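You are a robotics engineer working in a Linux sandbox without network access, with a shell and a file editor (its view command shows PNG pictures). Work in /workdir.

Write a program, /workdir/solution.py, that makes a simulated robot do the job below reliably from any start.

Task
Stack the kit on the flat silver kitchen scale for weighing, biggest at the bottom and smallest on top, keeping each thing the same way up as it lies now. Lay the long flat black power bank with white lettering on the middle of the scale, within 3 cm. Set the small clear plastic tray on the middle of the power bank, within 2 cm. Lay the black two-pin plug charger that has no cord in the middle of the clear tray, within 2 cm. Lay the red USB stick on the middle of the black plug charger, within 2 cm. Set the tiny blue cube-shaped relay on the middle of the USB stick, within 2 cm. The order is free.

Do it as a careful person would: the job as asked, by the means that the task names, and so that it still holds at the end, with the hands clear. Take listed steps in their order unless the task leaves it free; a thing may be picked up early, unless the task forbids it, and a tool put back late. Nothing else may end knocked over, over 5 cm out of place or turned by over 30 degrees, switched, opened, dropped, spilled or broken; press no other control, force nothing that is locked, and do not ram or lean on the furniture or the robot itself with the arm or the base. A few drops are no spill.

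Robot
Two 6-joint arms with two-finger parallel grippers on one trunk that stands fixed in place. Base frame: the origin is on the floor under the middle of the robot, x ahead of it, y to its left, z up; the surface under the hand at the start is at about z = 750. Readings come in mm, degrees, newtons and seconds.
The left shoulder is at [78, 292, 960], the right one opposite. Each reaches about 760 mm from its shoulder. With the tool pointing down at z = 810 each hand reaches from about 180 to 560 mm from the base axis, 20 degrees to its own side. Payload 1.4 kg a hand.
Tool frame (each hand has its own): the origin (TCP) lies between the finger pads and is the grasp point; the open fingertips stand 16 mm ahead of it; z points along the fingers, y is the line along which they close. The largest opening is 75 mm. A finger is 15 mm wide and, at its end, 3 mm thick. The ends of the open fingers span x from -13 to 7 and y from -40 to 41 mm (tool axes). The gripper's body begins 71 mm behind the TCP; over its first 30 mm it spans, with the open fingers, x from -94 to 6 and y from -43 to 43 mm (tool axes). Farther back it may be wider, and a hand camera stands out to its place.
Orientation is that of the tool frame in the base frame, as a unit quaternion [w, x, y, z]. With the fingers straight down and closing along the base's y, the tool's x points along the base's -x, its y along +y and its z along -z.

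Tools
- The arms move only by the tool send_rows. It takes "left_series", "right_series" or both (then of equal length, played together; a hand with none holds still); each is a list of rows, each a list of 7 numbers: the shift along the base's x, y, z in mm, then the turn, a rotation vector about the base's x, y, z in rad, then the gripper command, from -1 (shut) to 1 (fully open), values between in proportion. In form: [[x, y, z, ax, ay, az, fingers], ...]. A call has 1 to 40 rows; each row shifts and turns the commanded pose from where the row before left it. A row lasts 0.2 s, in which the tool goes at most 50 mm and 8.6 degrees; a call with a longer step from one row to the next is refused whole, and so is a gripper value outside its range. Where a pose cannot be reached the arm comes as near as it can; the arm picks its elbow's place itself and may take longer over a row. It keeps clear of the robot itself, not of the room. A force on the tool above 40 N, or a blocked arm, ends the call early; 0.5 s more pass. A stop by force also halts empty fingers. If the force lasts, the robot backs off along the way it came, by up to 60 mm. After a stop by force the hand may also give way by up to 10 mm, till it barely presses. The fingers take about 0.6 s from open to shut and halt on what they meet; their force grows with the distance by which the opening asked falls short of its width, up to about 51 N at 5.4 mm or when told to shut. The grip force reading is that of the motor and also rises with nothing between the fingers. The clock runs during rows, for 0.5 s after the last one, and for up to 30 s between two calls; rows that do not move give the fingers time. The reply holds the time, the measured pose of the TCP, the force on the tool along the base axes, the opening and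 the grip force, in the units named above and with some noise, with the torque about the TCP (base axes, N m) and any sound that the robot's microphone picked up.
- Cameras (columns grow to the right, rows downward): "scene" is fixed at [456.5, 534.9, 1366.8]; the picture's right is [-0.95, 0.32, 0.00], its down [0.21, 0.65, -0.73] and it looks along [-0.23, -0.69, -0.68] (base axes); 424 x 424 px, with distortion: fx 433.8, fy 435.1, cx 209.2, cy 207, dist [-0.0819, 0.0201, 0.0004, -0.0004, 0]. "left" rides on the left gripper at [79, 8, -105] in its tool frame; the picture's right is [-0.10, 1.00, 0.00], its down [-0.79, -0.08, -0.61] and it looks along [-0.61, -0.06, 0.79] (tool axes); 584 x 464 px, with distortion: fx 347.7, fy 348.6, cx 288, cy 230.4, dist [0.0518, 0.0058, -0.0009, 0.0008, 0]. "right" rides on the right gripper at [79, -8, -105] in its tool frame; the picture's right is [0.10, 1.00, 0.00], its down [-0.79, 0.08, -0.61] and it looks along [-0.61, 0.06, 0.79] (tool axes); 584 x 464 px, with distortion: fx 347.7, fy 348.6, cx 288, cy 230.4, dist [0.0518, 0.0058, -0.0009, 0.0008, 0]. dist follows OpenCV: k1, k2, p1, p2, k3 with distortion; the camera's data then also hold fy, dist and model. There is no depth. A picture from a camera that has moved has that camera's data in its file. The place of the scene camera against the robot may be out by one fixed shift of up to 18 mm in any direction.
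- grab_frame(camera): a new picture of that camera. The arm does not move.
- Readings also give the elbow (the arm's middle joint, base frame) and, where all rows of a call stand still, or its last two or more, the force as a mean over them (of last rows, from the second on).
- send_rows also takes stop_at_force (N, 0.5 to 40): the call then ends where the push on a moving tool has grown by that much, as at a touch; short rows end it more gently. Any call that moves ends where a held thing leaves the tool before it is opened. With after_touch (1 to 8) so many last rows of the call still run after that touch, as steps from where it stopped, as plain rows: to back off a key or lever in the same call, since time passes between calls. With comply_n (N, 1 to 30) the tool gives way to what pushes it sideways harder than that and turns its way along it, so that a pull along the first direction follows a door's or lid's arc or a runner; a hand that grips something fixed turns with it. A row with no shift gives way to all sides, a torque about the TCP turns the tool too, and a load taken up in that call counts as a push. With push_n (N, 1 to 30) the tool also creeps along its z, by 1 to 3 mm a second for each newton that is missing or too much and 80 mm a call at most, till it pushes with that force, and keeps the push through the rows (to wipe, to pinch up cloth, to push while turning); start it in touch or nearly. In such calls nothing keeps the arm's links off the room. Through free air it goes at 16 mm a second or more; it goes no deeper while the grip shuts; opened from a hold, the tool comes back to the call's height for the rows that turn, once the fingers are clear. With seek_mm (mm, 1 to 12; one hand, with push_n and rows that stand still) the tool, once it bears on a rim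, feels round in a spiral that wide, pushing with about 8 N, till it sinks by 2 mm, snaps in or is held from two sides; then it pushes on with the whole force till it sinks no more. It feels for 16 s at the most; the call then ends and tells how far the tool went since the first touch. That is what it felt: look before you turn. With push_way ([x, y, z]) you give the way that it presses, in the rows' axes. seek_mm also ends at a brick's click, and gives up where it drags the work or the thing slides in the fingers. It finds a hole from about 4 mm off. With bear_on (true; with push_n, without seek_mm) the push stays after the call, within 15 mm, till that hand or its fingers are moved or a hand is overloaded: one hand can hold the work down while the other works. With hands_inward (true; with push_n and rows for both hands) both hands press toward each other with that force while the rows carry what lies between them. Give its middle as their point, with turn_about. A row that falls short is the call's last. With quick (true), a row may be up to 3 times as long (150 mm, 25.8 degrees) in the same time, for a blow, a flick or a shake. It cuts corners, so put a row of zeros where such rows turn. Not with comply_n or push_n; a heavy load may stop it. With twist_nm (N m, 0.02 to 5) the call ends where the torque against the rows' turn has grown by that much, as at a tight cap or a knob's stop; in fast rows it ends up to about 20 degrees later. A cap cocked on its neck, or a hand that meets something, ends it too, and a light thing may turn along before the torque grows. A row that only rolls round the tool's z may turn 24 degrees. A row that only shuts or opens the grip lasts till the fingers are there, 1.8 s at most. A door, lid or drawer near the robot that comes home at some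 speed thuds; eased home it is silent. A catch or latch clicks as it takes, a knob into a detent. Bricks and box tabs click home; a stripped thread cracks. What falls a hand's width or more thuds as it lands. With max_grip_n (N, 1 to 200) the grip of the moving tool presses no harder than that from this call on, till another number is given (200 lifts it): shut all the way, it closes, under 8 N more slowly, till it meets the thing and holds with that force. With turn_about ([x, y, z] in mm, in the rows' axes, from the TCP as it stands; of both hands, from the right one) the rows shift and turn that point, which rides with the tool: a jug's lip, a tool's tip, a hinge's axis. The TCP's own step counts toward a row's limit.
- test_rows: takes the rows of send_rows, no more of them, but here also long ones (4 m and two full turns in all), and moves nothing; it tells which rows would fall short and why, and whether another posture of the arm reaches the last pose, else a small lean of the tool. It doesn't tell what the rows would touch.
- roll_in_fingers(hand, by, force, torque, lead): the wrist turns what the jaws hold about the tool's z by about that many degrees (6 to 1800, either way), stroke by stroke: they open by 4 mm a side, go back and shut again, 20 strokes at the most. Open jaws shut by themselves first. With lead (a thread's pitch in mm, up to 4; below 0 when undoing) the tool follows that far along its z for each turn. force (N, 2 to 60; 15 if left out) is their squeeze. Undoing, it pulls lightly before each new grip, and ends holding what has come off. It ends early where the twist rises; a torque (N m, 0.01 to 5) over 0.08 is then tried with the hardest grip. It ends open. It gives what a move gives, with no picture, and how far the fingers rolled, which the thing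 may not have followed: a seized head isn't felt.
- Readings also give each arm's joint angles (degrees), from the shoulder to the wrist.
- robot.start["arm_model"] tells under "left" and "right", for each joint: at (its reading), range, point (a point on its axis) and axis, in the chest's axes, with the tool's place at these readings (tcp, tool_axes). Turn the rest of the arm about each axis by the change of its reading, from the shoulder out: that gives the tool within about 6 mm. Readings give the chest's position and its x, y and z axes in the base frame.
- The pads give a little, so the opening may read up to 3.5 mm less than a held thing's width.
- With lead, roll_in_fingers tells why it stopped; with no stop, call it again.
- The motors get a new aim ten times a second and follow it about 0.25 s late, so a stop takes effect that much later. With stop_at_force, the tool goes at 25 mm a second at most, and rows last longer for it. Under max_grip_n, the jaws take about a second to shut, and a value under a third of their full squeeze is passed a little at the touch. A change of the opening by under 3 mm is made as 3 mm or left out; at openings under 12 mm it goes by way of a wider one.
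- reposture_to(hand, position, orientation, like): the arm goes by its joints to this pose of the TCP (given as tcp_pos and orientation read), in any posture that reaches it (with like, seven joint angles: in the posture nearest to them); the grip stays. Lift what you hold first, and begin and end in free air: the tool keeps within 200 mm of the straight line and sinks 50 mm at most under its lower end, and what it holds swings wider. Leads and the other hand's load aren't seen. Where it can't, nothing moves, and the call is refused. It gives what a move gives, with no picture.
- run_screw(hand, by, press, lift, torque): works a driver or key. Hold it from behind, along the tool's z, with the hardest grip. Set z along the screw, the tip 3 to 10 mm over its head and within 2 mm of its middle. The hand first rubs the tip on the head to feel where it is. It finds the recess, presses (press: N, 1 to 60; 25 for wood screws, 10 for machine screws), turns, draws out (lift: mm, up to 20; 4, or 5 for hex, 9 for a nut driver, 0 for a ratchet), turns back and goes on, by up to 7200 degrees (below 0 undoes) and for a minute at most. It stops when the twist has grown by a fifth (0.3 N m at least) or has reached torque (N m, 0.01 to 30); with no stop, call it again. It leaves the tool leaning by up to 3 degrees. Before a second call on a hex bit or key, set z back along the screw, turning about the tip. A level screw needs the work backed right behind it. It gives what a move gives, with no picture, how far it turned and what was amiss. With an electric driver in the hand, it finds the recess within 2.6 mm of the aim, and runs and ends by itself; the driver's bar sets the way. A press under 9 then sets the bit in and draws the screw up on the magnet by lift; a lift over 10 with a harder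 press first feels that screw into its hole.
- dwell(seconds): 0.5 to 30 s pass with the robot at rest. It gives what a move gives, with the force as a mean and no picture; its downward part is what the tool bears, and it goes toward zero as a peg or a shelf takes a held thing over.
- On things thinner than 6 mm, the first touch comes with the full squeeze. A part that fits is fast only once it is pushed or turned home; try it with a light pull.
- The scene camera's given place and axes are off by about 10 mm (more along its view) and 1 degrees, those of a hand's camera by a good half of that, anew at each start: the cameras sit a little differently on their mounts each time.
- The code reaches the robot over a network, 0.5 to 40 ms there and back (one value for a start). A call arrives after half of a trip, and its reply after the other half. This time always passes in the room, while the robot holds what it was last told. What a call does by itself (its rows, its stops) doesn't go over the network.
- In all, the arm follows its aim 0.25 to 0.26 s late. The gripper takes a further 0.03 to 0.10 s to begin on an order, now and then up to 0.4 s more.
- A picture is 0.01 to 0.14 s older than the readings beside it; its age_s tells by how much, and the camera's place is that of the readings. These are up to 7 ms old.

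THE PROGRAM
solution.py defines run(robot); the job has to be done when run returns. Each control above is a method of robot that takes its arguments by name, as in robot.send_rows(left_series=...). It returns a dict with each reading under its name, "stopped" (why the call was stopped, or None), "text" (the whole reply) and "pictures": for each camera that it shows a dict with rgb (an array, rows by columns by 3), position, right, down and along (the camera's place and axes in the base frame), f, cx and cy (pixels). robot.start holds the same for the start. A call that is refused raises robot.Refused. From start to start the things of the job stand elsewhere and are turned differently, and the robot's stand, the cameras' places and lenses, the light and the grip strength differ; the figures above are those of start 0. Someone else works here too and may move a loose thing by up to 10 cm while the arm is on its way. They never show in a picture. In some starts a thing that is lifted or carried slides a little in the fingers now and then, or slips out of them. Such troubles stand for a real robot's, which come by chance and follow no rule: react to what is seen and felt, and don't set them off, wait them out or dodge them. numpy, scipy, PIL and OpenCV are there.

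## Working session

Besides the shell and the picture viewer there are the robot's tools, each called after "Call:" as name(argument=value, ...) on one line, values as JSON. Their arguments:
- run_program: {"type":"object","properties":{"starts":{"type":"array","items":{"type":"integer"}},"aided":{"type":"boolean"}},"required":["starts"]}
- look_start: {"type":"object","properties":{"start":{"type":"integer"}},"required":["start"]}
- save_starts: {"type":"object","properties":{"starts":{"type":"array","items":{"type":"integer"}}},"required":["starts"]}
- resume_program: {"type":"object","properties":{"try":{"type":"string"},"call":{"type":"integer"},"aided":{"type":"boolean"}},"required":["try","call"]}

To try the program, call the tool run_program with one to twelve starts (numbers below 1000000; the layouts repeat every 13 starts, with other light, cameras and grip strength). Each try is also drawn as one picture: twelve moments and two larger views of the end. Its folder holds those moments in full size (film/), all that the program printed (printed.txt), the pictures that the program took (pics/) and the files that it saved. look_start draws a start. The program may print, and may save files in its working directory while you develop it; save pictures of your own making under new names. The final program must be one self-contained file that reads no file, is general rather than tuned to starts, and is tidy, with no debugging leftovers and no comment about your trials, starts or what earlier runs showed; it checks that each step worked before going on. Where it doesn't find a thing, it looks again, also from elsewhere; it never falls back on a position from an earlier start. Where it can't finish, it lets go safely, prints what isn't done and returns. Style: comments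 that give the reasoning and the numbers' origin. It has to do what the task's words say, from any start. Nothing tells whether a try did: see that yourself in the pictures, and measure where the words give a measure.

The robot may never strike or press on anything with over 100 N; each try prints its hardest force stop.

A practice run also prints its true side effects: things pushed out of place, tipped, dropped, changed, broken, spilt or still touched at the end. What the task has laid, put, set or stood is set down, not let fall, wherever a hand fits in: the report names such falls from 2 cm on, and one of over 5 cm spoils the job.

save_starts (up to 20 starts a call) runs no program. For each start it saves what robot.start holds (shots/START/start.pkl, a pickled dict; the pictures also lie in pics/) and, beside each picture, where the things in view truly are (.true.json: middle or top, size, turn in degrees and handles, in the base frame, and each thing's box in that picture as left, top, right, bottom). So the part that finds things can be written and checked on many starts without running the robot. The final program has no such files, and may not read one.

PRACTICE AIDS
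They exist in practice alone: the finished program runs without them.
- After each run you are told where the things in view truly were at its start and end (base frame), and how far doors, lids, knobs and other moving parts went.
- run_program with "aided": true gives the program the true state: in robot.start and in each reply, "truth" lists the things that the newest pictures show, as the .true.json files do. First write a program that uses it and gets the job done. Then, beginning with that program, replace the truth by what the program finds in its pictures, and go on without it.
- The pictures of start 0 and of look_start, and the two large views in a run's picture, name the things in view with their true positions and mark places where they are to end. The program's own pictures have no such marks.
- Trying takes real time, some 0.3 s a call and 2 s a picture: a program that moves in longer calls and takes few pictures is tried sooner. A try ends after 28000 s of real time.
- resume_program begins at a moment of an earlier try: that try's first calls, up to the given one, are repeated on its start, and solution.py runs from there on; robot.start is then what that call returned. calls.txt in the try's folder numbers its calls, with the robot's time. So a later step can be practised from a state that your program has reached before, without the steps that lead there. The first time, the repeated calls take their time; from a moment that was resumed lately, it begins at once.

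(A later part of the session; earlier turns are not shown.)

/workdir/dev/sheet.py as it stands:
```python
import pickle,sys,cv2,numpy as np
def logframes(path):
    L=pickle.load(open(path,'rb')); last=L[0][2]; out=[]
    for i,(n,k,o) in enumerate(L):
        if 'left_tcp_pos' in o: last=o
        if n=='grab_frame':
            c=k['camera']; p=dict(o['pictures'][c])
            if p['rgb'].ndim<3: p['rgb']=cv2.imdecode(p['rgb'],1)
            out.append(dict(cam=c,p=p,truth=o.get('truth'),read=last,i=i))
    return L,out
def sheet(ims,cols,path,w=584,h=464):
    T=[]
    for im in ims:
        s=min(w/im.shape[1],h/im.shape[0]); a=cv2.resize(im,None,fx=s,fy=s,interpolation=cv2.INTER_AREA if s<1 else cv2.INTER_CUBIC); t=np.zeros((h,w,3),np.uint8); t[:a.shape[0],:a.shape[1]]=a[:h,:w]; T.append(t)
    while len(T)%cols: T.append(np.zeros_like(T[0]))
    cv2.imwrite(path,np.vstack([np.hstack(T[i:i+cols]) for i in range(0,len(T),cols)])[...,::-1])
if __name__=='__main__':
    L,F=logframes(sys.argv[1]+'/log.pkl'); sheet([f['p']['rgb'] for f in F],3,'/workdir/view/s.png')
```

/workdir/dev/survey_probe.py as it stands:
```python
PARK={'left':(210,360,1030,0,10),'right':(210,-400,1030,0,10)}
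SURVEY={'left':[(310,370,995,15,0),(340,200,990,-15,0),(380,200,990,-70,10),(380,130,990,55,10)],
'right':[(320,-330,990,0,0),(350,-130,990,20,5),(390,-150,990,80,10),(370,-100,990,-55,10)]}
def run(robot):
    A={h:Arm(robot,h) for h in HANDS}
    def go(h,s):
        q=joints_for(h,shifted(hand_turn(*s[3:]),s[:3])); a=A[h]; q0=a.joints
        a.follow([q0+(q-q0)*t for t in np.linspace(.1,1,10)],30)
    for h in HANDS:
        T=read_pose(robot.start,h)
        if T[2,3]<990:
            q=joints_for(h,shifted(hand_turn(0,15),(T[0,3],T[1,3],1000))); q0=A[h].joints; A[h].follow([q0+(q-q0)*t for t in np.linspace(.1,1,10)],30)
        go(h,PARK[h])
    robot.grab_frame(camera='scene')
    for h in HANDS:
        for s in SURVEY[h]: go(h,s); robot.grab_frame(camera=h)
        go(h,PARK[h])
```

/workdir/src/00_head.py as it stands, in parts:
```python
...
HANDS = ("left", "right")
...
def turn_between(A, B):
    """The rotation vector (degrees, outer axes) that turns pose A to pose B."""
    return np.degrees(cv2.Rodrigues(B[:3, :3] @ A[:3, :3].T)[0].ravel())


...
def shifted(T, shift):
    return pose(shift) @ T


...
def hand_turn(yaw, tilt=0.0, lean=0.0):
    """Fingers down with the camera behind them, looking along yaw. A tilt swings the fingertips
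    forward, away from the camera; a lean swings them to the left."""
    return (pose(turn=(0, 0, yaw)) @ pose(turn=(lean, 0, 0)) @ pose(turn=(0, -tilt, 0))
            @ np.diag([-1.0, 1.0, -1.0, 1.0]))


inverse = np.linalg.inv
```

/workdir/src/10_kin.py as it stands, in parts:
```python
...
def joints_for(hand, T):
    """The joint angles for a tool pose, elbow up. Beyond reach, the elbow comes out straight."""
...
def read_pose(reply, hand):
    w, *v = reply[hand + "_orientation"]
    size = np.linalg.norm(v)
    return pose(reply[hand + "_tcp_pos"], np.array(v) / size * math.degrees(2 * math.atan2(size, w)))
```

View /workdir/view/s.png

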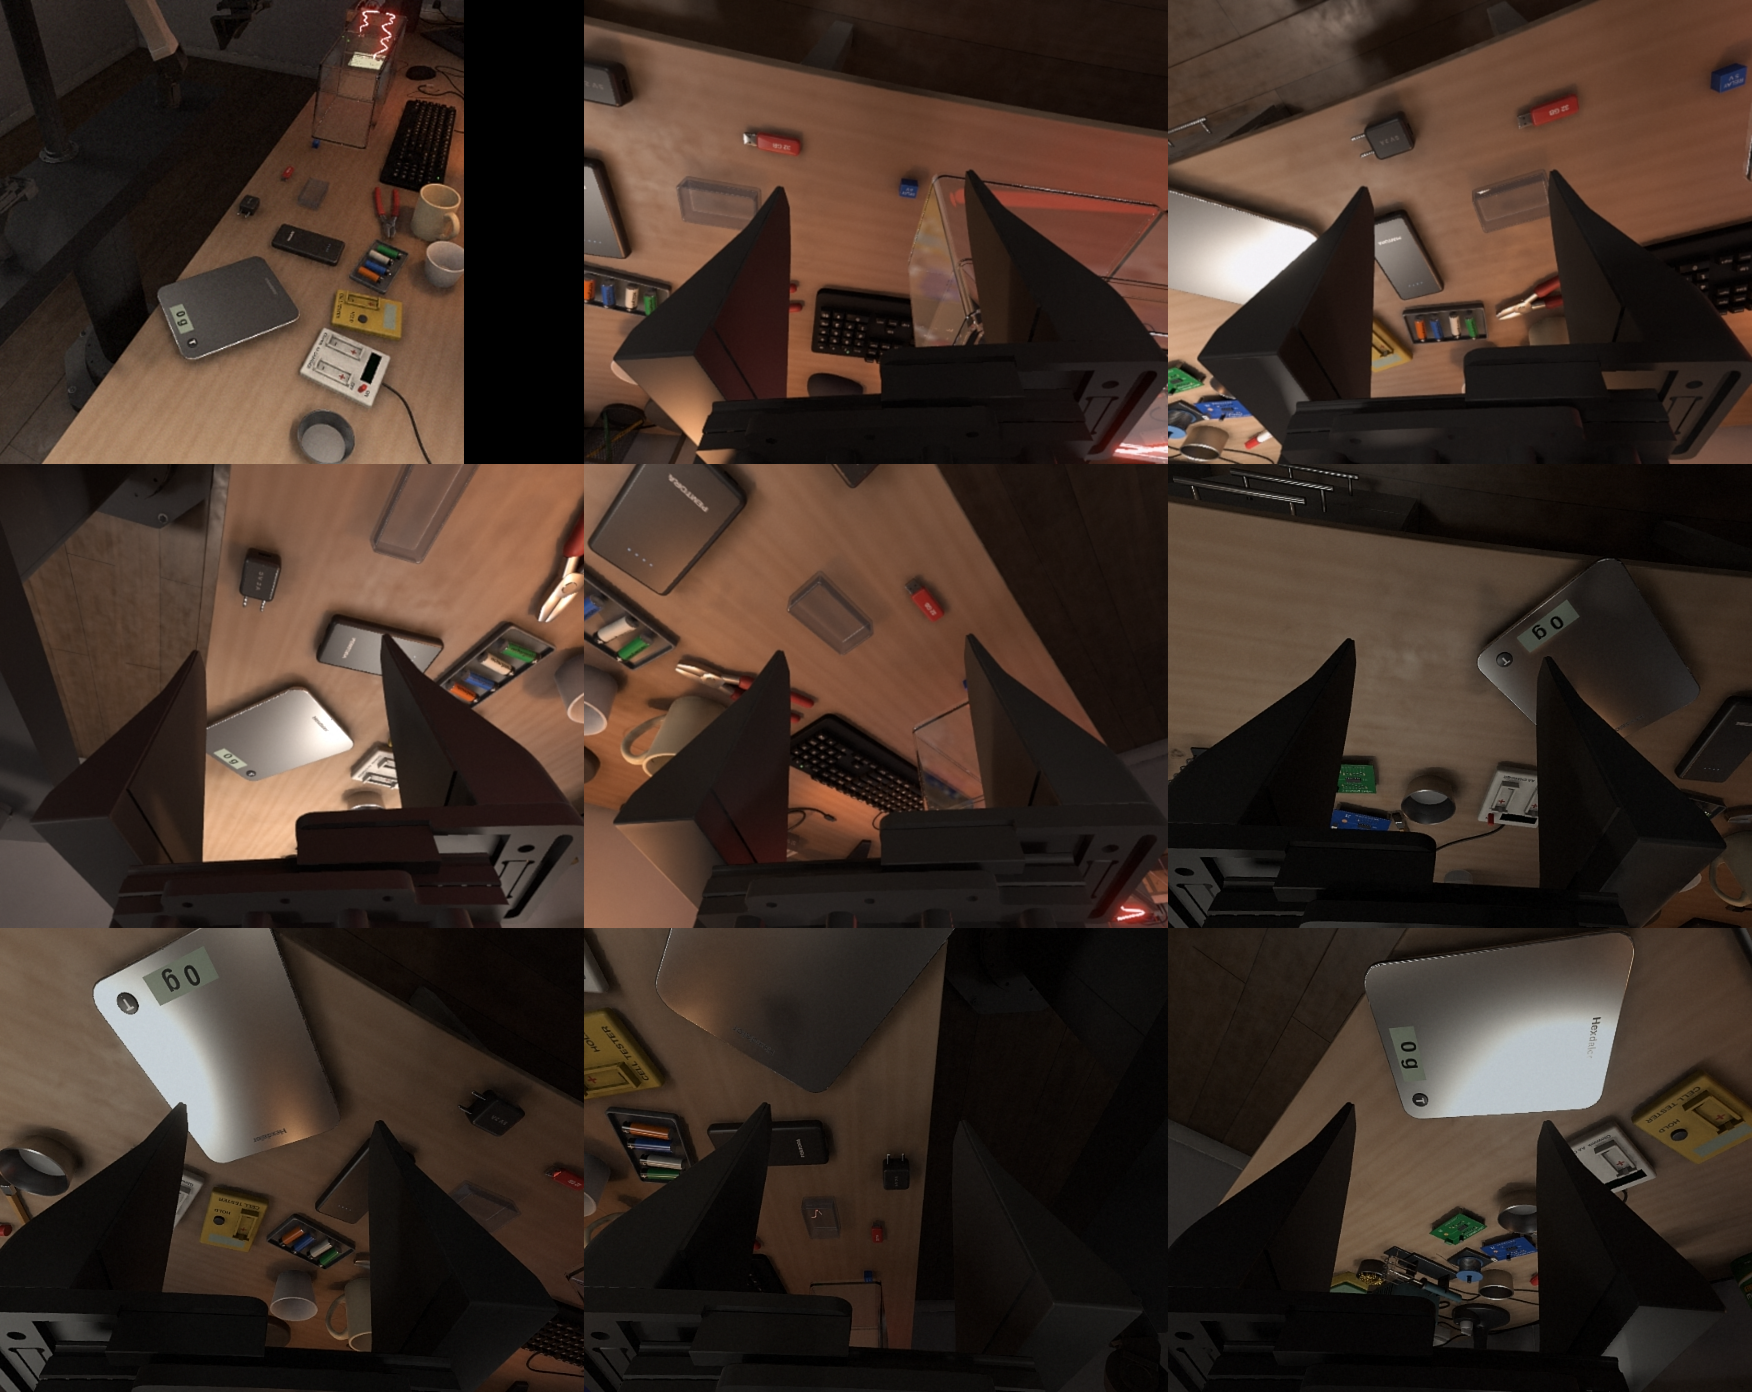

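```bash
cd /workdir/dev && cat > /tmp/a.py <<'EOF'
import sys; sys.path.insert(0,'/workdir/dev')
from sheet import *
ims=[]
for s in (15,17,19,20,21,22,23,24,25,26,29,31):
    L,F=logframes(f'/workdir/runs/006_start{s}/log.pkl'); p=F[0]['p']; ims.append(p['rgb']); print(s,s%13,np.round(p['position']),np.round(p['along'],2),round(p['f']),p['rgb'].shape)
sheet(ims,4,'/workdir/view/s.png',480,480)
EOF
python /tmp/a.py
```

```text
15 2 [ 676. -618. 1424.] [-0.32  0.66 -0.68] 430 (424, 424, 3)
17 4 [ 831.  502. 1329.] [-0.58 -0.56 -0.59] 406 (424, 424, 3)
19 6 [ 972.  384. 1382.] [-0.66 -0.4  -0.64] 396 (424, 424, 3)
20 7 [ 905.  695. 1728.] [-0.43 -0.5  -0.75] 524 (424, 424, 3)
21 8 [ 804.   21. 1486.] [-0.64 -0.11 -0.76] 468 (424, 424, 3)
22 9 [ 910.  261. 1290.] [-0.73 -0.39 -0.56] 386 (424, 424, 3)
23 10 [ 771. -315. 1517.] [-0.53  0.3  -0.8 ] 397 (424, 424, 3)
24 11 [ 762.  186. 1552.] [-0.54 -0.26 -0.8 ] 385 (424, 424, 3)
25 12 [ 898.  174. 1414.] [-0.59 -0.44 -0.68] 427 (424, 424, 3)
26 0 [ 724.  396. 1392.] [-0.5  -0.52 -0.69] 409 (424, 424, 3)
29 3 [ 847.  177. 1517.] [-0.57 -0.23 -0.79] 438 (424, 424, 3)
31 5 [ 870.  -55. 1582.] [-0.58  0.06 -0.81] 434 (424, 424, 3)
```

View /workdir/view/s.png

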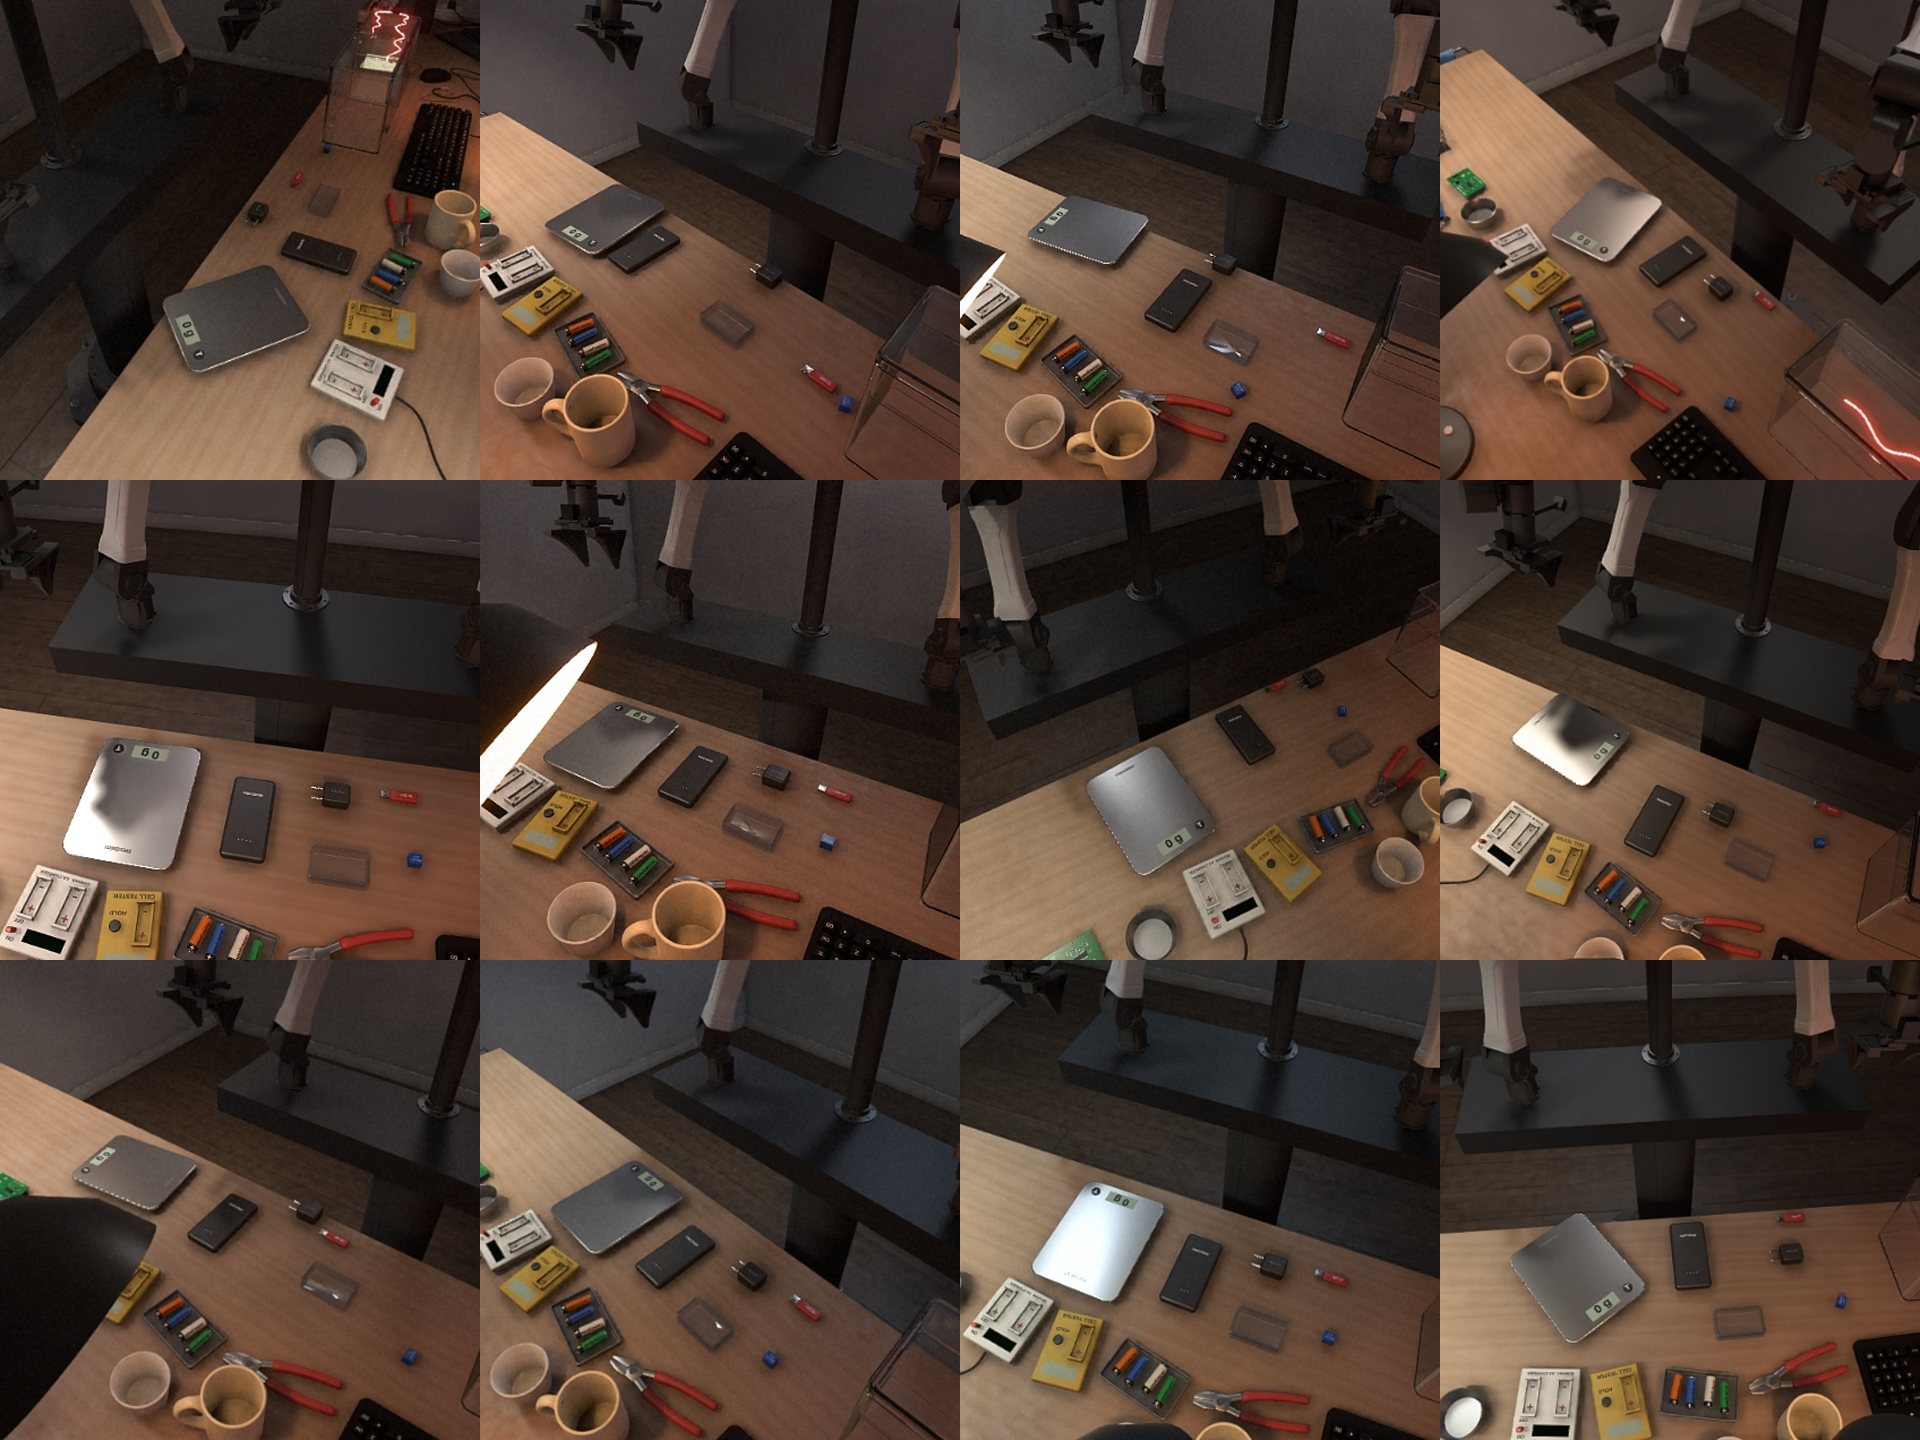

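```bash
cd /workdir/dev && cat > /tmp/a.py <<'EOF'
import sys; sys.path.insert(0,'/workdir/dev')
from sheet import *
exec(open('/workdir/src/00_head.py').read()+open('/workdir/src/10_kin.py').read()+open('/workdir/dev/survey_probe.py').read())
np.set_printoptions(precision=2,suppress=True,linewidth=160)
def given(p):
    T=np.eye(4); u,_,v=np.linalg.svd(np.array([p['right'],p['down'],p['along']]).T); T[:3,:3]=u@v; T[:3,3]=p['position']; return T
E=[];D=[];Q=[]
for s in (15,17,19,20,21,22,23,24,25,26,29,31):
    L,F=logframes(f'/workdir/runs/006_start{s}/log.pkl'); st=L[0][2]
    for h in HANDS:
        M=inverse(read_pose(st,h))@given(st['pictures'][h])
        for f,sv in zip([f for f in F if f['cam']==h],SURVEY[h]):
            A=read_pose(f['read'],h); B=given(f['p'])@inverse(M); W=shifted(hand_turn(*sv[3:]),sv[:3])
            D.append(np.r_[turn_between(A,B),(B-A)[:3,3]]); E.append(np.r_[turn_between(W,B),(B-W)[:3,3]]); Q.append(joints_for(h,B)-joints_for(h,W))
print('creep',np.std(D,0),np.abs(D).max(0)); print('land',np.mean(E,0),np.std(E,0),np.abs(E).max(0)); print('joint',np.mean(Q,0),np.std(Q,0))
print({k:v for k,v in F[1]['p'].items() if k!='rgb'}); print(F[1]['read']['text'][:900]); print(F[1]['read'].keys())
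EOF
python /tmp/a.py
```

```text
creep [0.08 0.08 0.06 0.62 0.62 0.21] [0.3  0.21 0.16 1.59 1.75 0.69]
land [ 0.04  0.07 -0.03  0.12  0.17 -0.18] [0.2  0.3  0.18 1.7  1.22 1.21] [0.6  0.74 0.46 5.48 3.3  2.95]
joint [-0.01  0.09 -0.06  0.05 -0.01  0.02] [0.22 0.29 0.4  0.28 0.19 0.26]
{'position': array([ 230.9,  357.3, 1098.7]), 'right': array([-0.16,  0.99, -0.  ]), 'down': array([0.78, 0.13, 0.61]), 'along': array([ 0.6 ,  0.1 , -0.79]), 'f': 347.7, 'cx': 288.0, 'cy': 230.4, 'fy': 348.6, 'dist': array([ 0.05,  0.01, -0.  ,  0.  ,  0.  ]), 'model': 'radial', 'age_s': 0.027}
time: 10.6
left_tcp_pos: [309.9, 369.5, 993.7]
left_orientation: [-0.003, -0.13, 0.992, 0.0]
left_force: [-3.7, -0.2, -1.9]
left_wrist_torque: [-0.05, 0.02, -0.05]
left_grip_width: 75.0
left_finger_force: 0.1
left_joint angles: [-15.5, 7.1, 0.0, 94.0, 79.2, 90.0, -0.6]
left_elbow: [111.0, 314.1, 1222.1]
right_tcp_pos: [209.5, -401.1, 1031.1]
right_orientation: [0.09, -0.002, 0.996, -0.003]
right_force: [2.4, -0.3, 1.7]
right_wrist_torque: [0.03, -0.03, -0.04]
right_grip_width: 75.0
right_finger_force: 0.1
right_joint angles: [-31.5, -18.6, 0.0, 107.3, 82.3, 84.9, -31.3]
right_elbow: [5.0, -266.9, 1210.0]
left joints allow a turn about the tool's z of: [120.0, -120.0]
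chest position: [-0.1, 0.0, 960.1]
chest axes: [[1.0, 0.0, 0.0], [0.0, 1.0, 0.0], [0.0, 0.0, 1.0]]
dict_keys(['stopped', 'text', 'time', 'left_tcp_pos', 'left_orientation', 'left_force', 'left_wrist_torque', 'left_grip_width', 'left_finger_force', 'left_joint angles', 'left_elbow', 'right_tcp_pos', 'right_orientation', 'right_force', 'right_wrist_torque', 'right_grip_width', 'right_finger_force', 'right_joint angles', 'right_elbow', "left joints allow a turn about the tool's z of", 'chest position', 'chest axes', 'truth', 'pictures'])
```

```bash
cd /workdir/dev && cat >> /tmp/a.py <<'EOF'
print('----')
D=np.array(D).reshape(12,2,4,6); print(D[:3,...,3:].reshape(6,12)); print(np.std(D,0).reshape(8,6))
# fit: picture pos = tcp + R m + b
R_=[]
for s in (15,17,19,20,21,22):
    L,F=logframes(f'/workdir/runs/006_start{s}/log.pkl'); st=L[0][2]
    for h in HANDS:
        G=[(read_pose(f['read'],h),given(f['p'])) for f in F if f['cam']==h]+[(read_pose(st,h),given(st['pictures'][h]))]
        A=np.vstack([np.c_[a[:3,:3],np.eye(3)] for a,b in G]); y=np.concatenate([(b-a)[:3,3]-a[:3,:3]@[79,8 if h=='left' else -8,-105] for a,b in G])
        x=np.linalg.solve(A.T@A+.01*np.eye(6),A.T@y); print(s,h,x,np.std(A@x-y).round(2))
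print(F[1]['read']['left_orientation'],F[1]['p']['right'].tolist(),F[1]['p']['position'].tolist())
EOF
python /tmp/a.py | sed -n '/----/,$p'
```

```text
----
[[-0.8  -0.   -0.06  0.28  0.22  0.08  1.35  0.29  0.03 -1.23 -1.09 -0.21]
 [-0.24  0.42  0.35  0.02  0.58  0.32 -0.81  1.03  0.3  -0.45 -0.52  0.69]
 [-0.05  0.34 -0.22 -0.14 -0.36 -0.11 -1.   -0.72 -0.23 -0.23  0.85  0.24]
 [ 0.06 -0.17  0.03  0.19 -0.29 -0.08  1.59 -0.55 -0.17  0.15  1.13 -0.34]
 [ 0.28 -0.03 -0.03  0.35 -0.3  -0.1   0.21 -1.75  0.17 -0.95  0.44  0.15]
 [-0.01 -0.    0.08  0.34 -0.42 -0.36  1.38  0.63 -0.23 -0.87  0.65  0.  ]]
[[0.08 0.06 0.06 0.3  0.26 0.12]
 [0.05 0.04 0.05 0.23 0.33 0.22]
 [0.09 0.09 0.06 0.78 0.9  0.21]
 [0.07 0.08 0.04 0.48 0.8  0.26]
 [0.05 0.09 0.04 0.19 0.2  0.12]
 [0.08 0.08 0.06 0.24 0.37 0.18]
 [0.11 0.07 0.04 1.13 0.72 0.17]
 [0.09 0.05 0.05 0.56 0.8  0.32]]
15 left [ 0.04 -0.15 -1.36  0.33 -1.02 -1.97] 0.15
15 right [ 0.18  0.38  0.31 -0.98  0.26 -0.01] 0.13
17 left [ 0.22 -0.15  0.82 -1.1   0.13  0.17] 0.09
17 right [0.19 0.18 0.39 0.93 0.51 0.01] 0.11
19 left [ 0.21 -0.3  -0.21 -0.92 -0.79 -0.77] 0.17
19 right [0.28 0.25 0.58 0.17 1.14 0.07] 0.1
20 left [ 0.09 -0.   -0.15 -0.73 -0.94 -0.75] 0.1
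20 right [ 0.27  0.35  0.19 -0.    1.14 -0.21] 0.11
21 left [-0.06 -0.22 -0.94 -0.84  0.77 -1.5 ] 0.1
21 right [ 0.41  0.35  1.04  1.3  -0.14  0.56] 0.12
22 left [ 0.35 -0.33  0.61  0.79 -0.16  0.22] 0.16
22 right [ 0.69  0.21  0.52 -0.7  -0.29 -0.15] 0.19
[-0.003, -0.13, 0.992, 0.0] [-0.161, 0.987, 0.0005] [232.4, 356.8, 1099.9]
```

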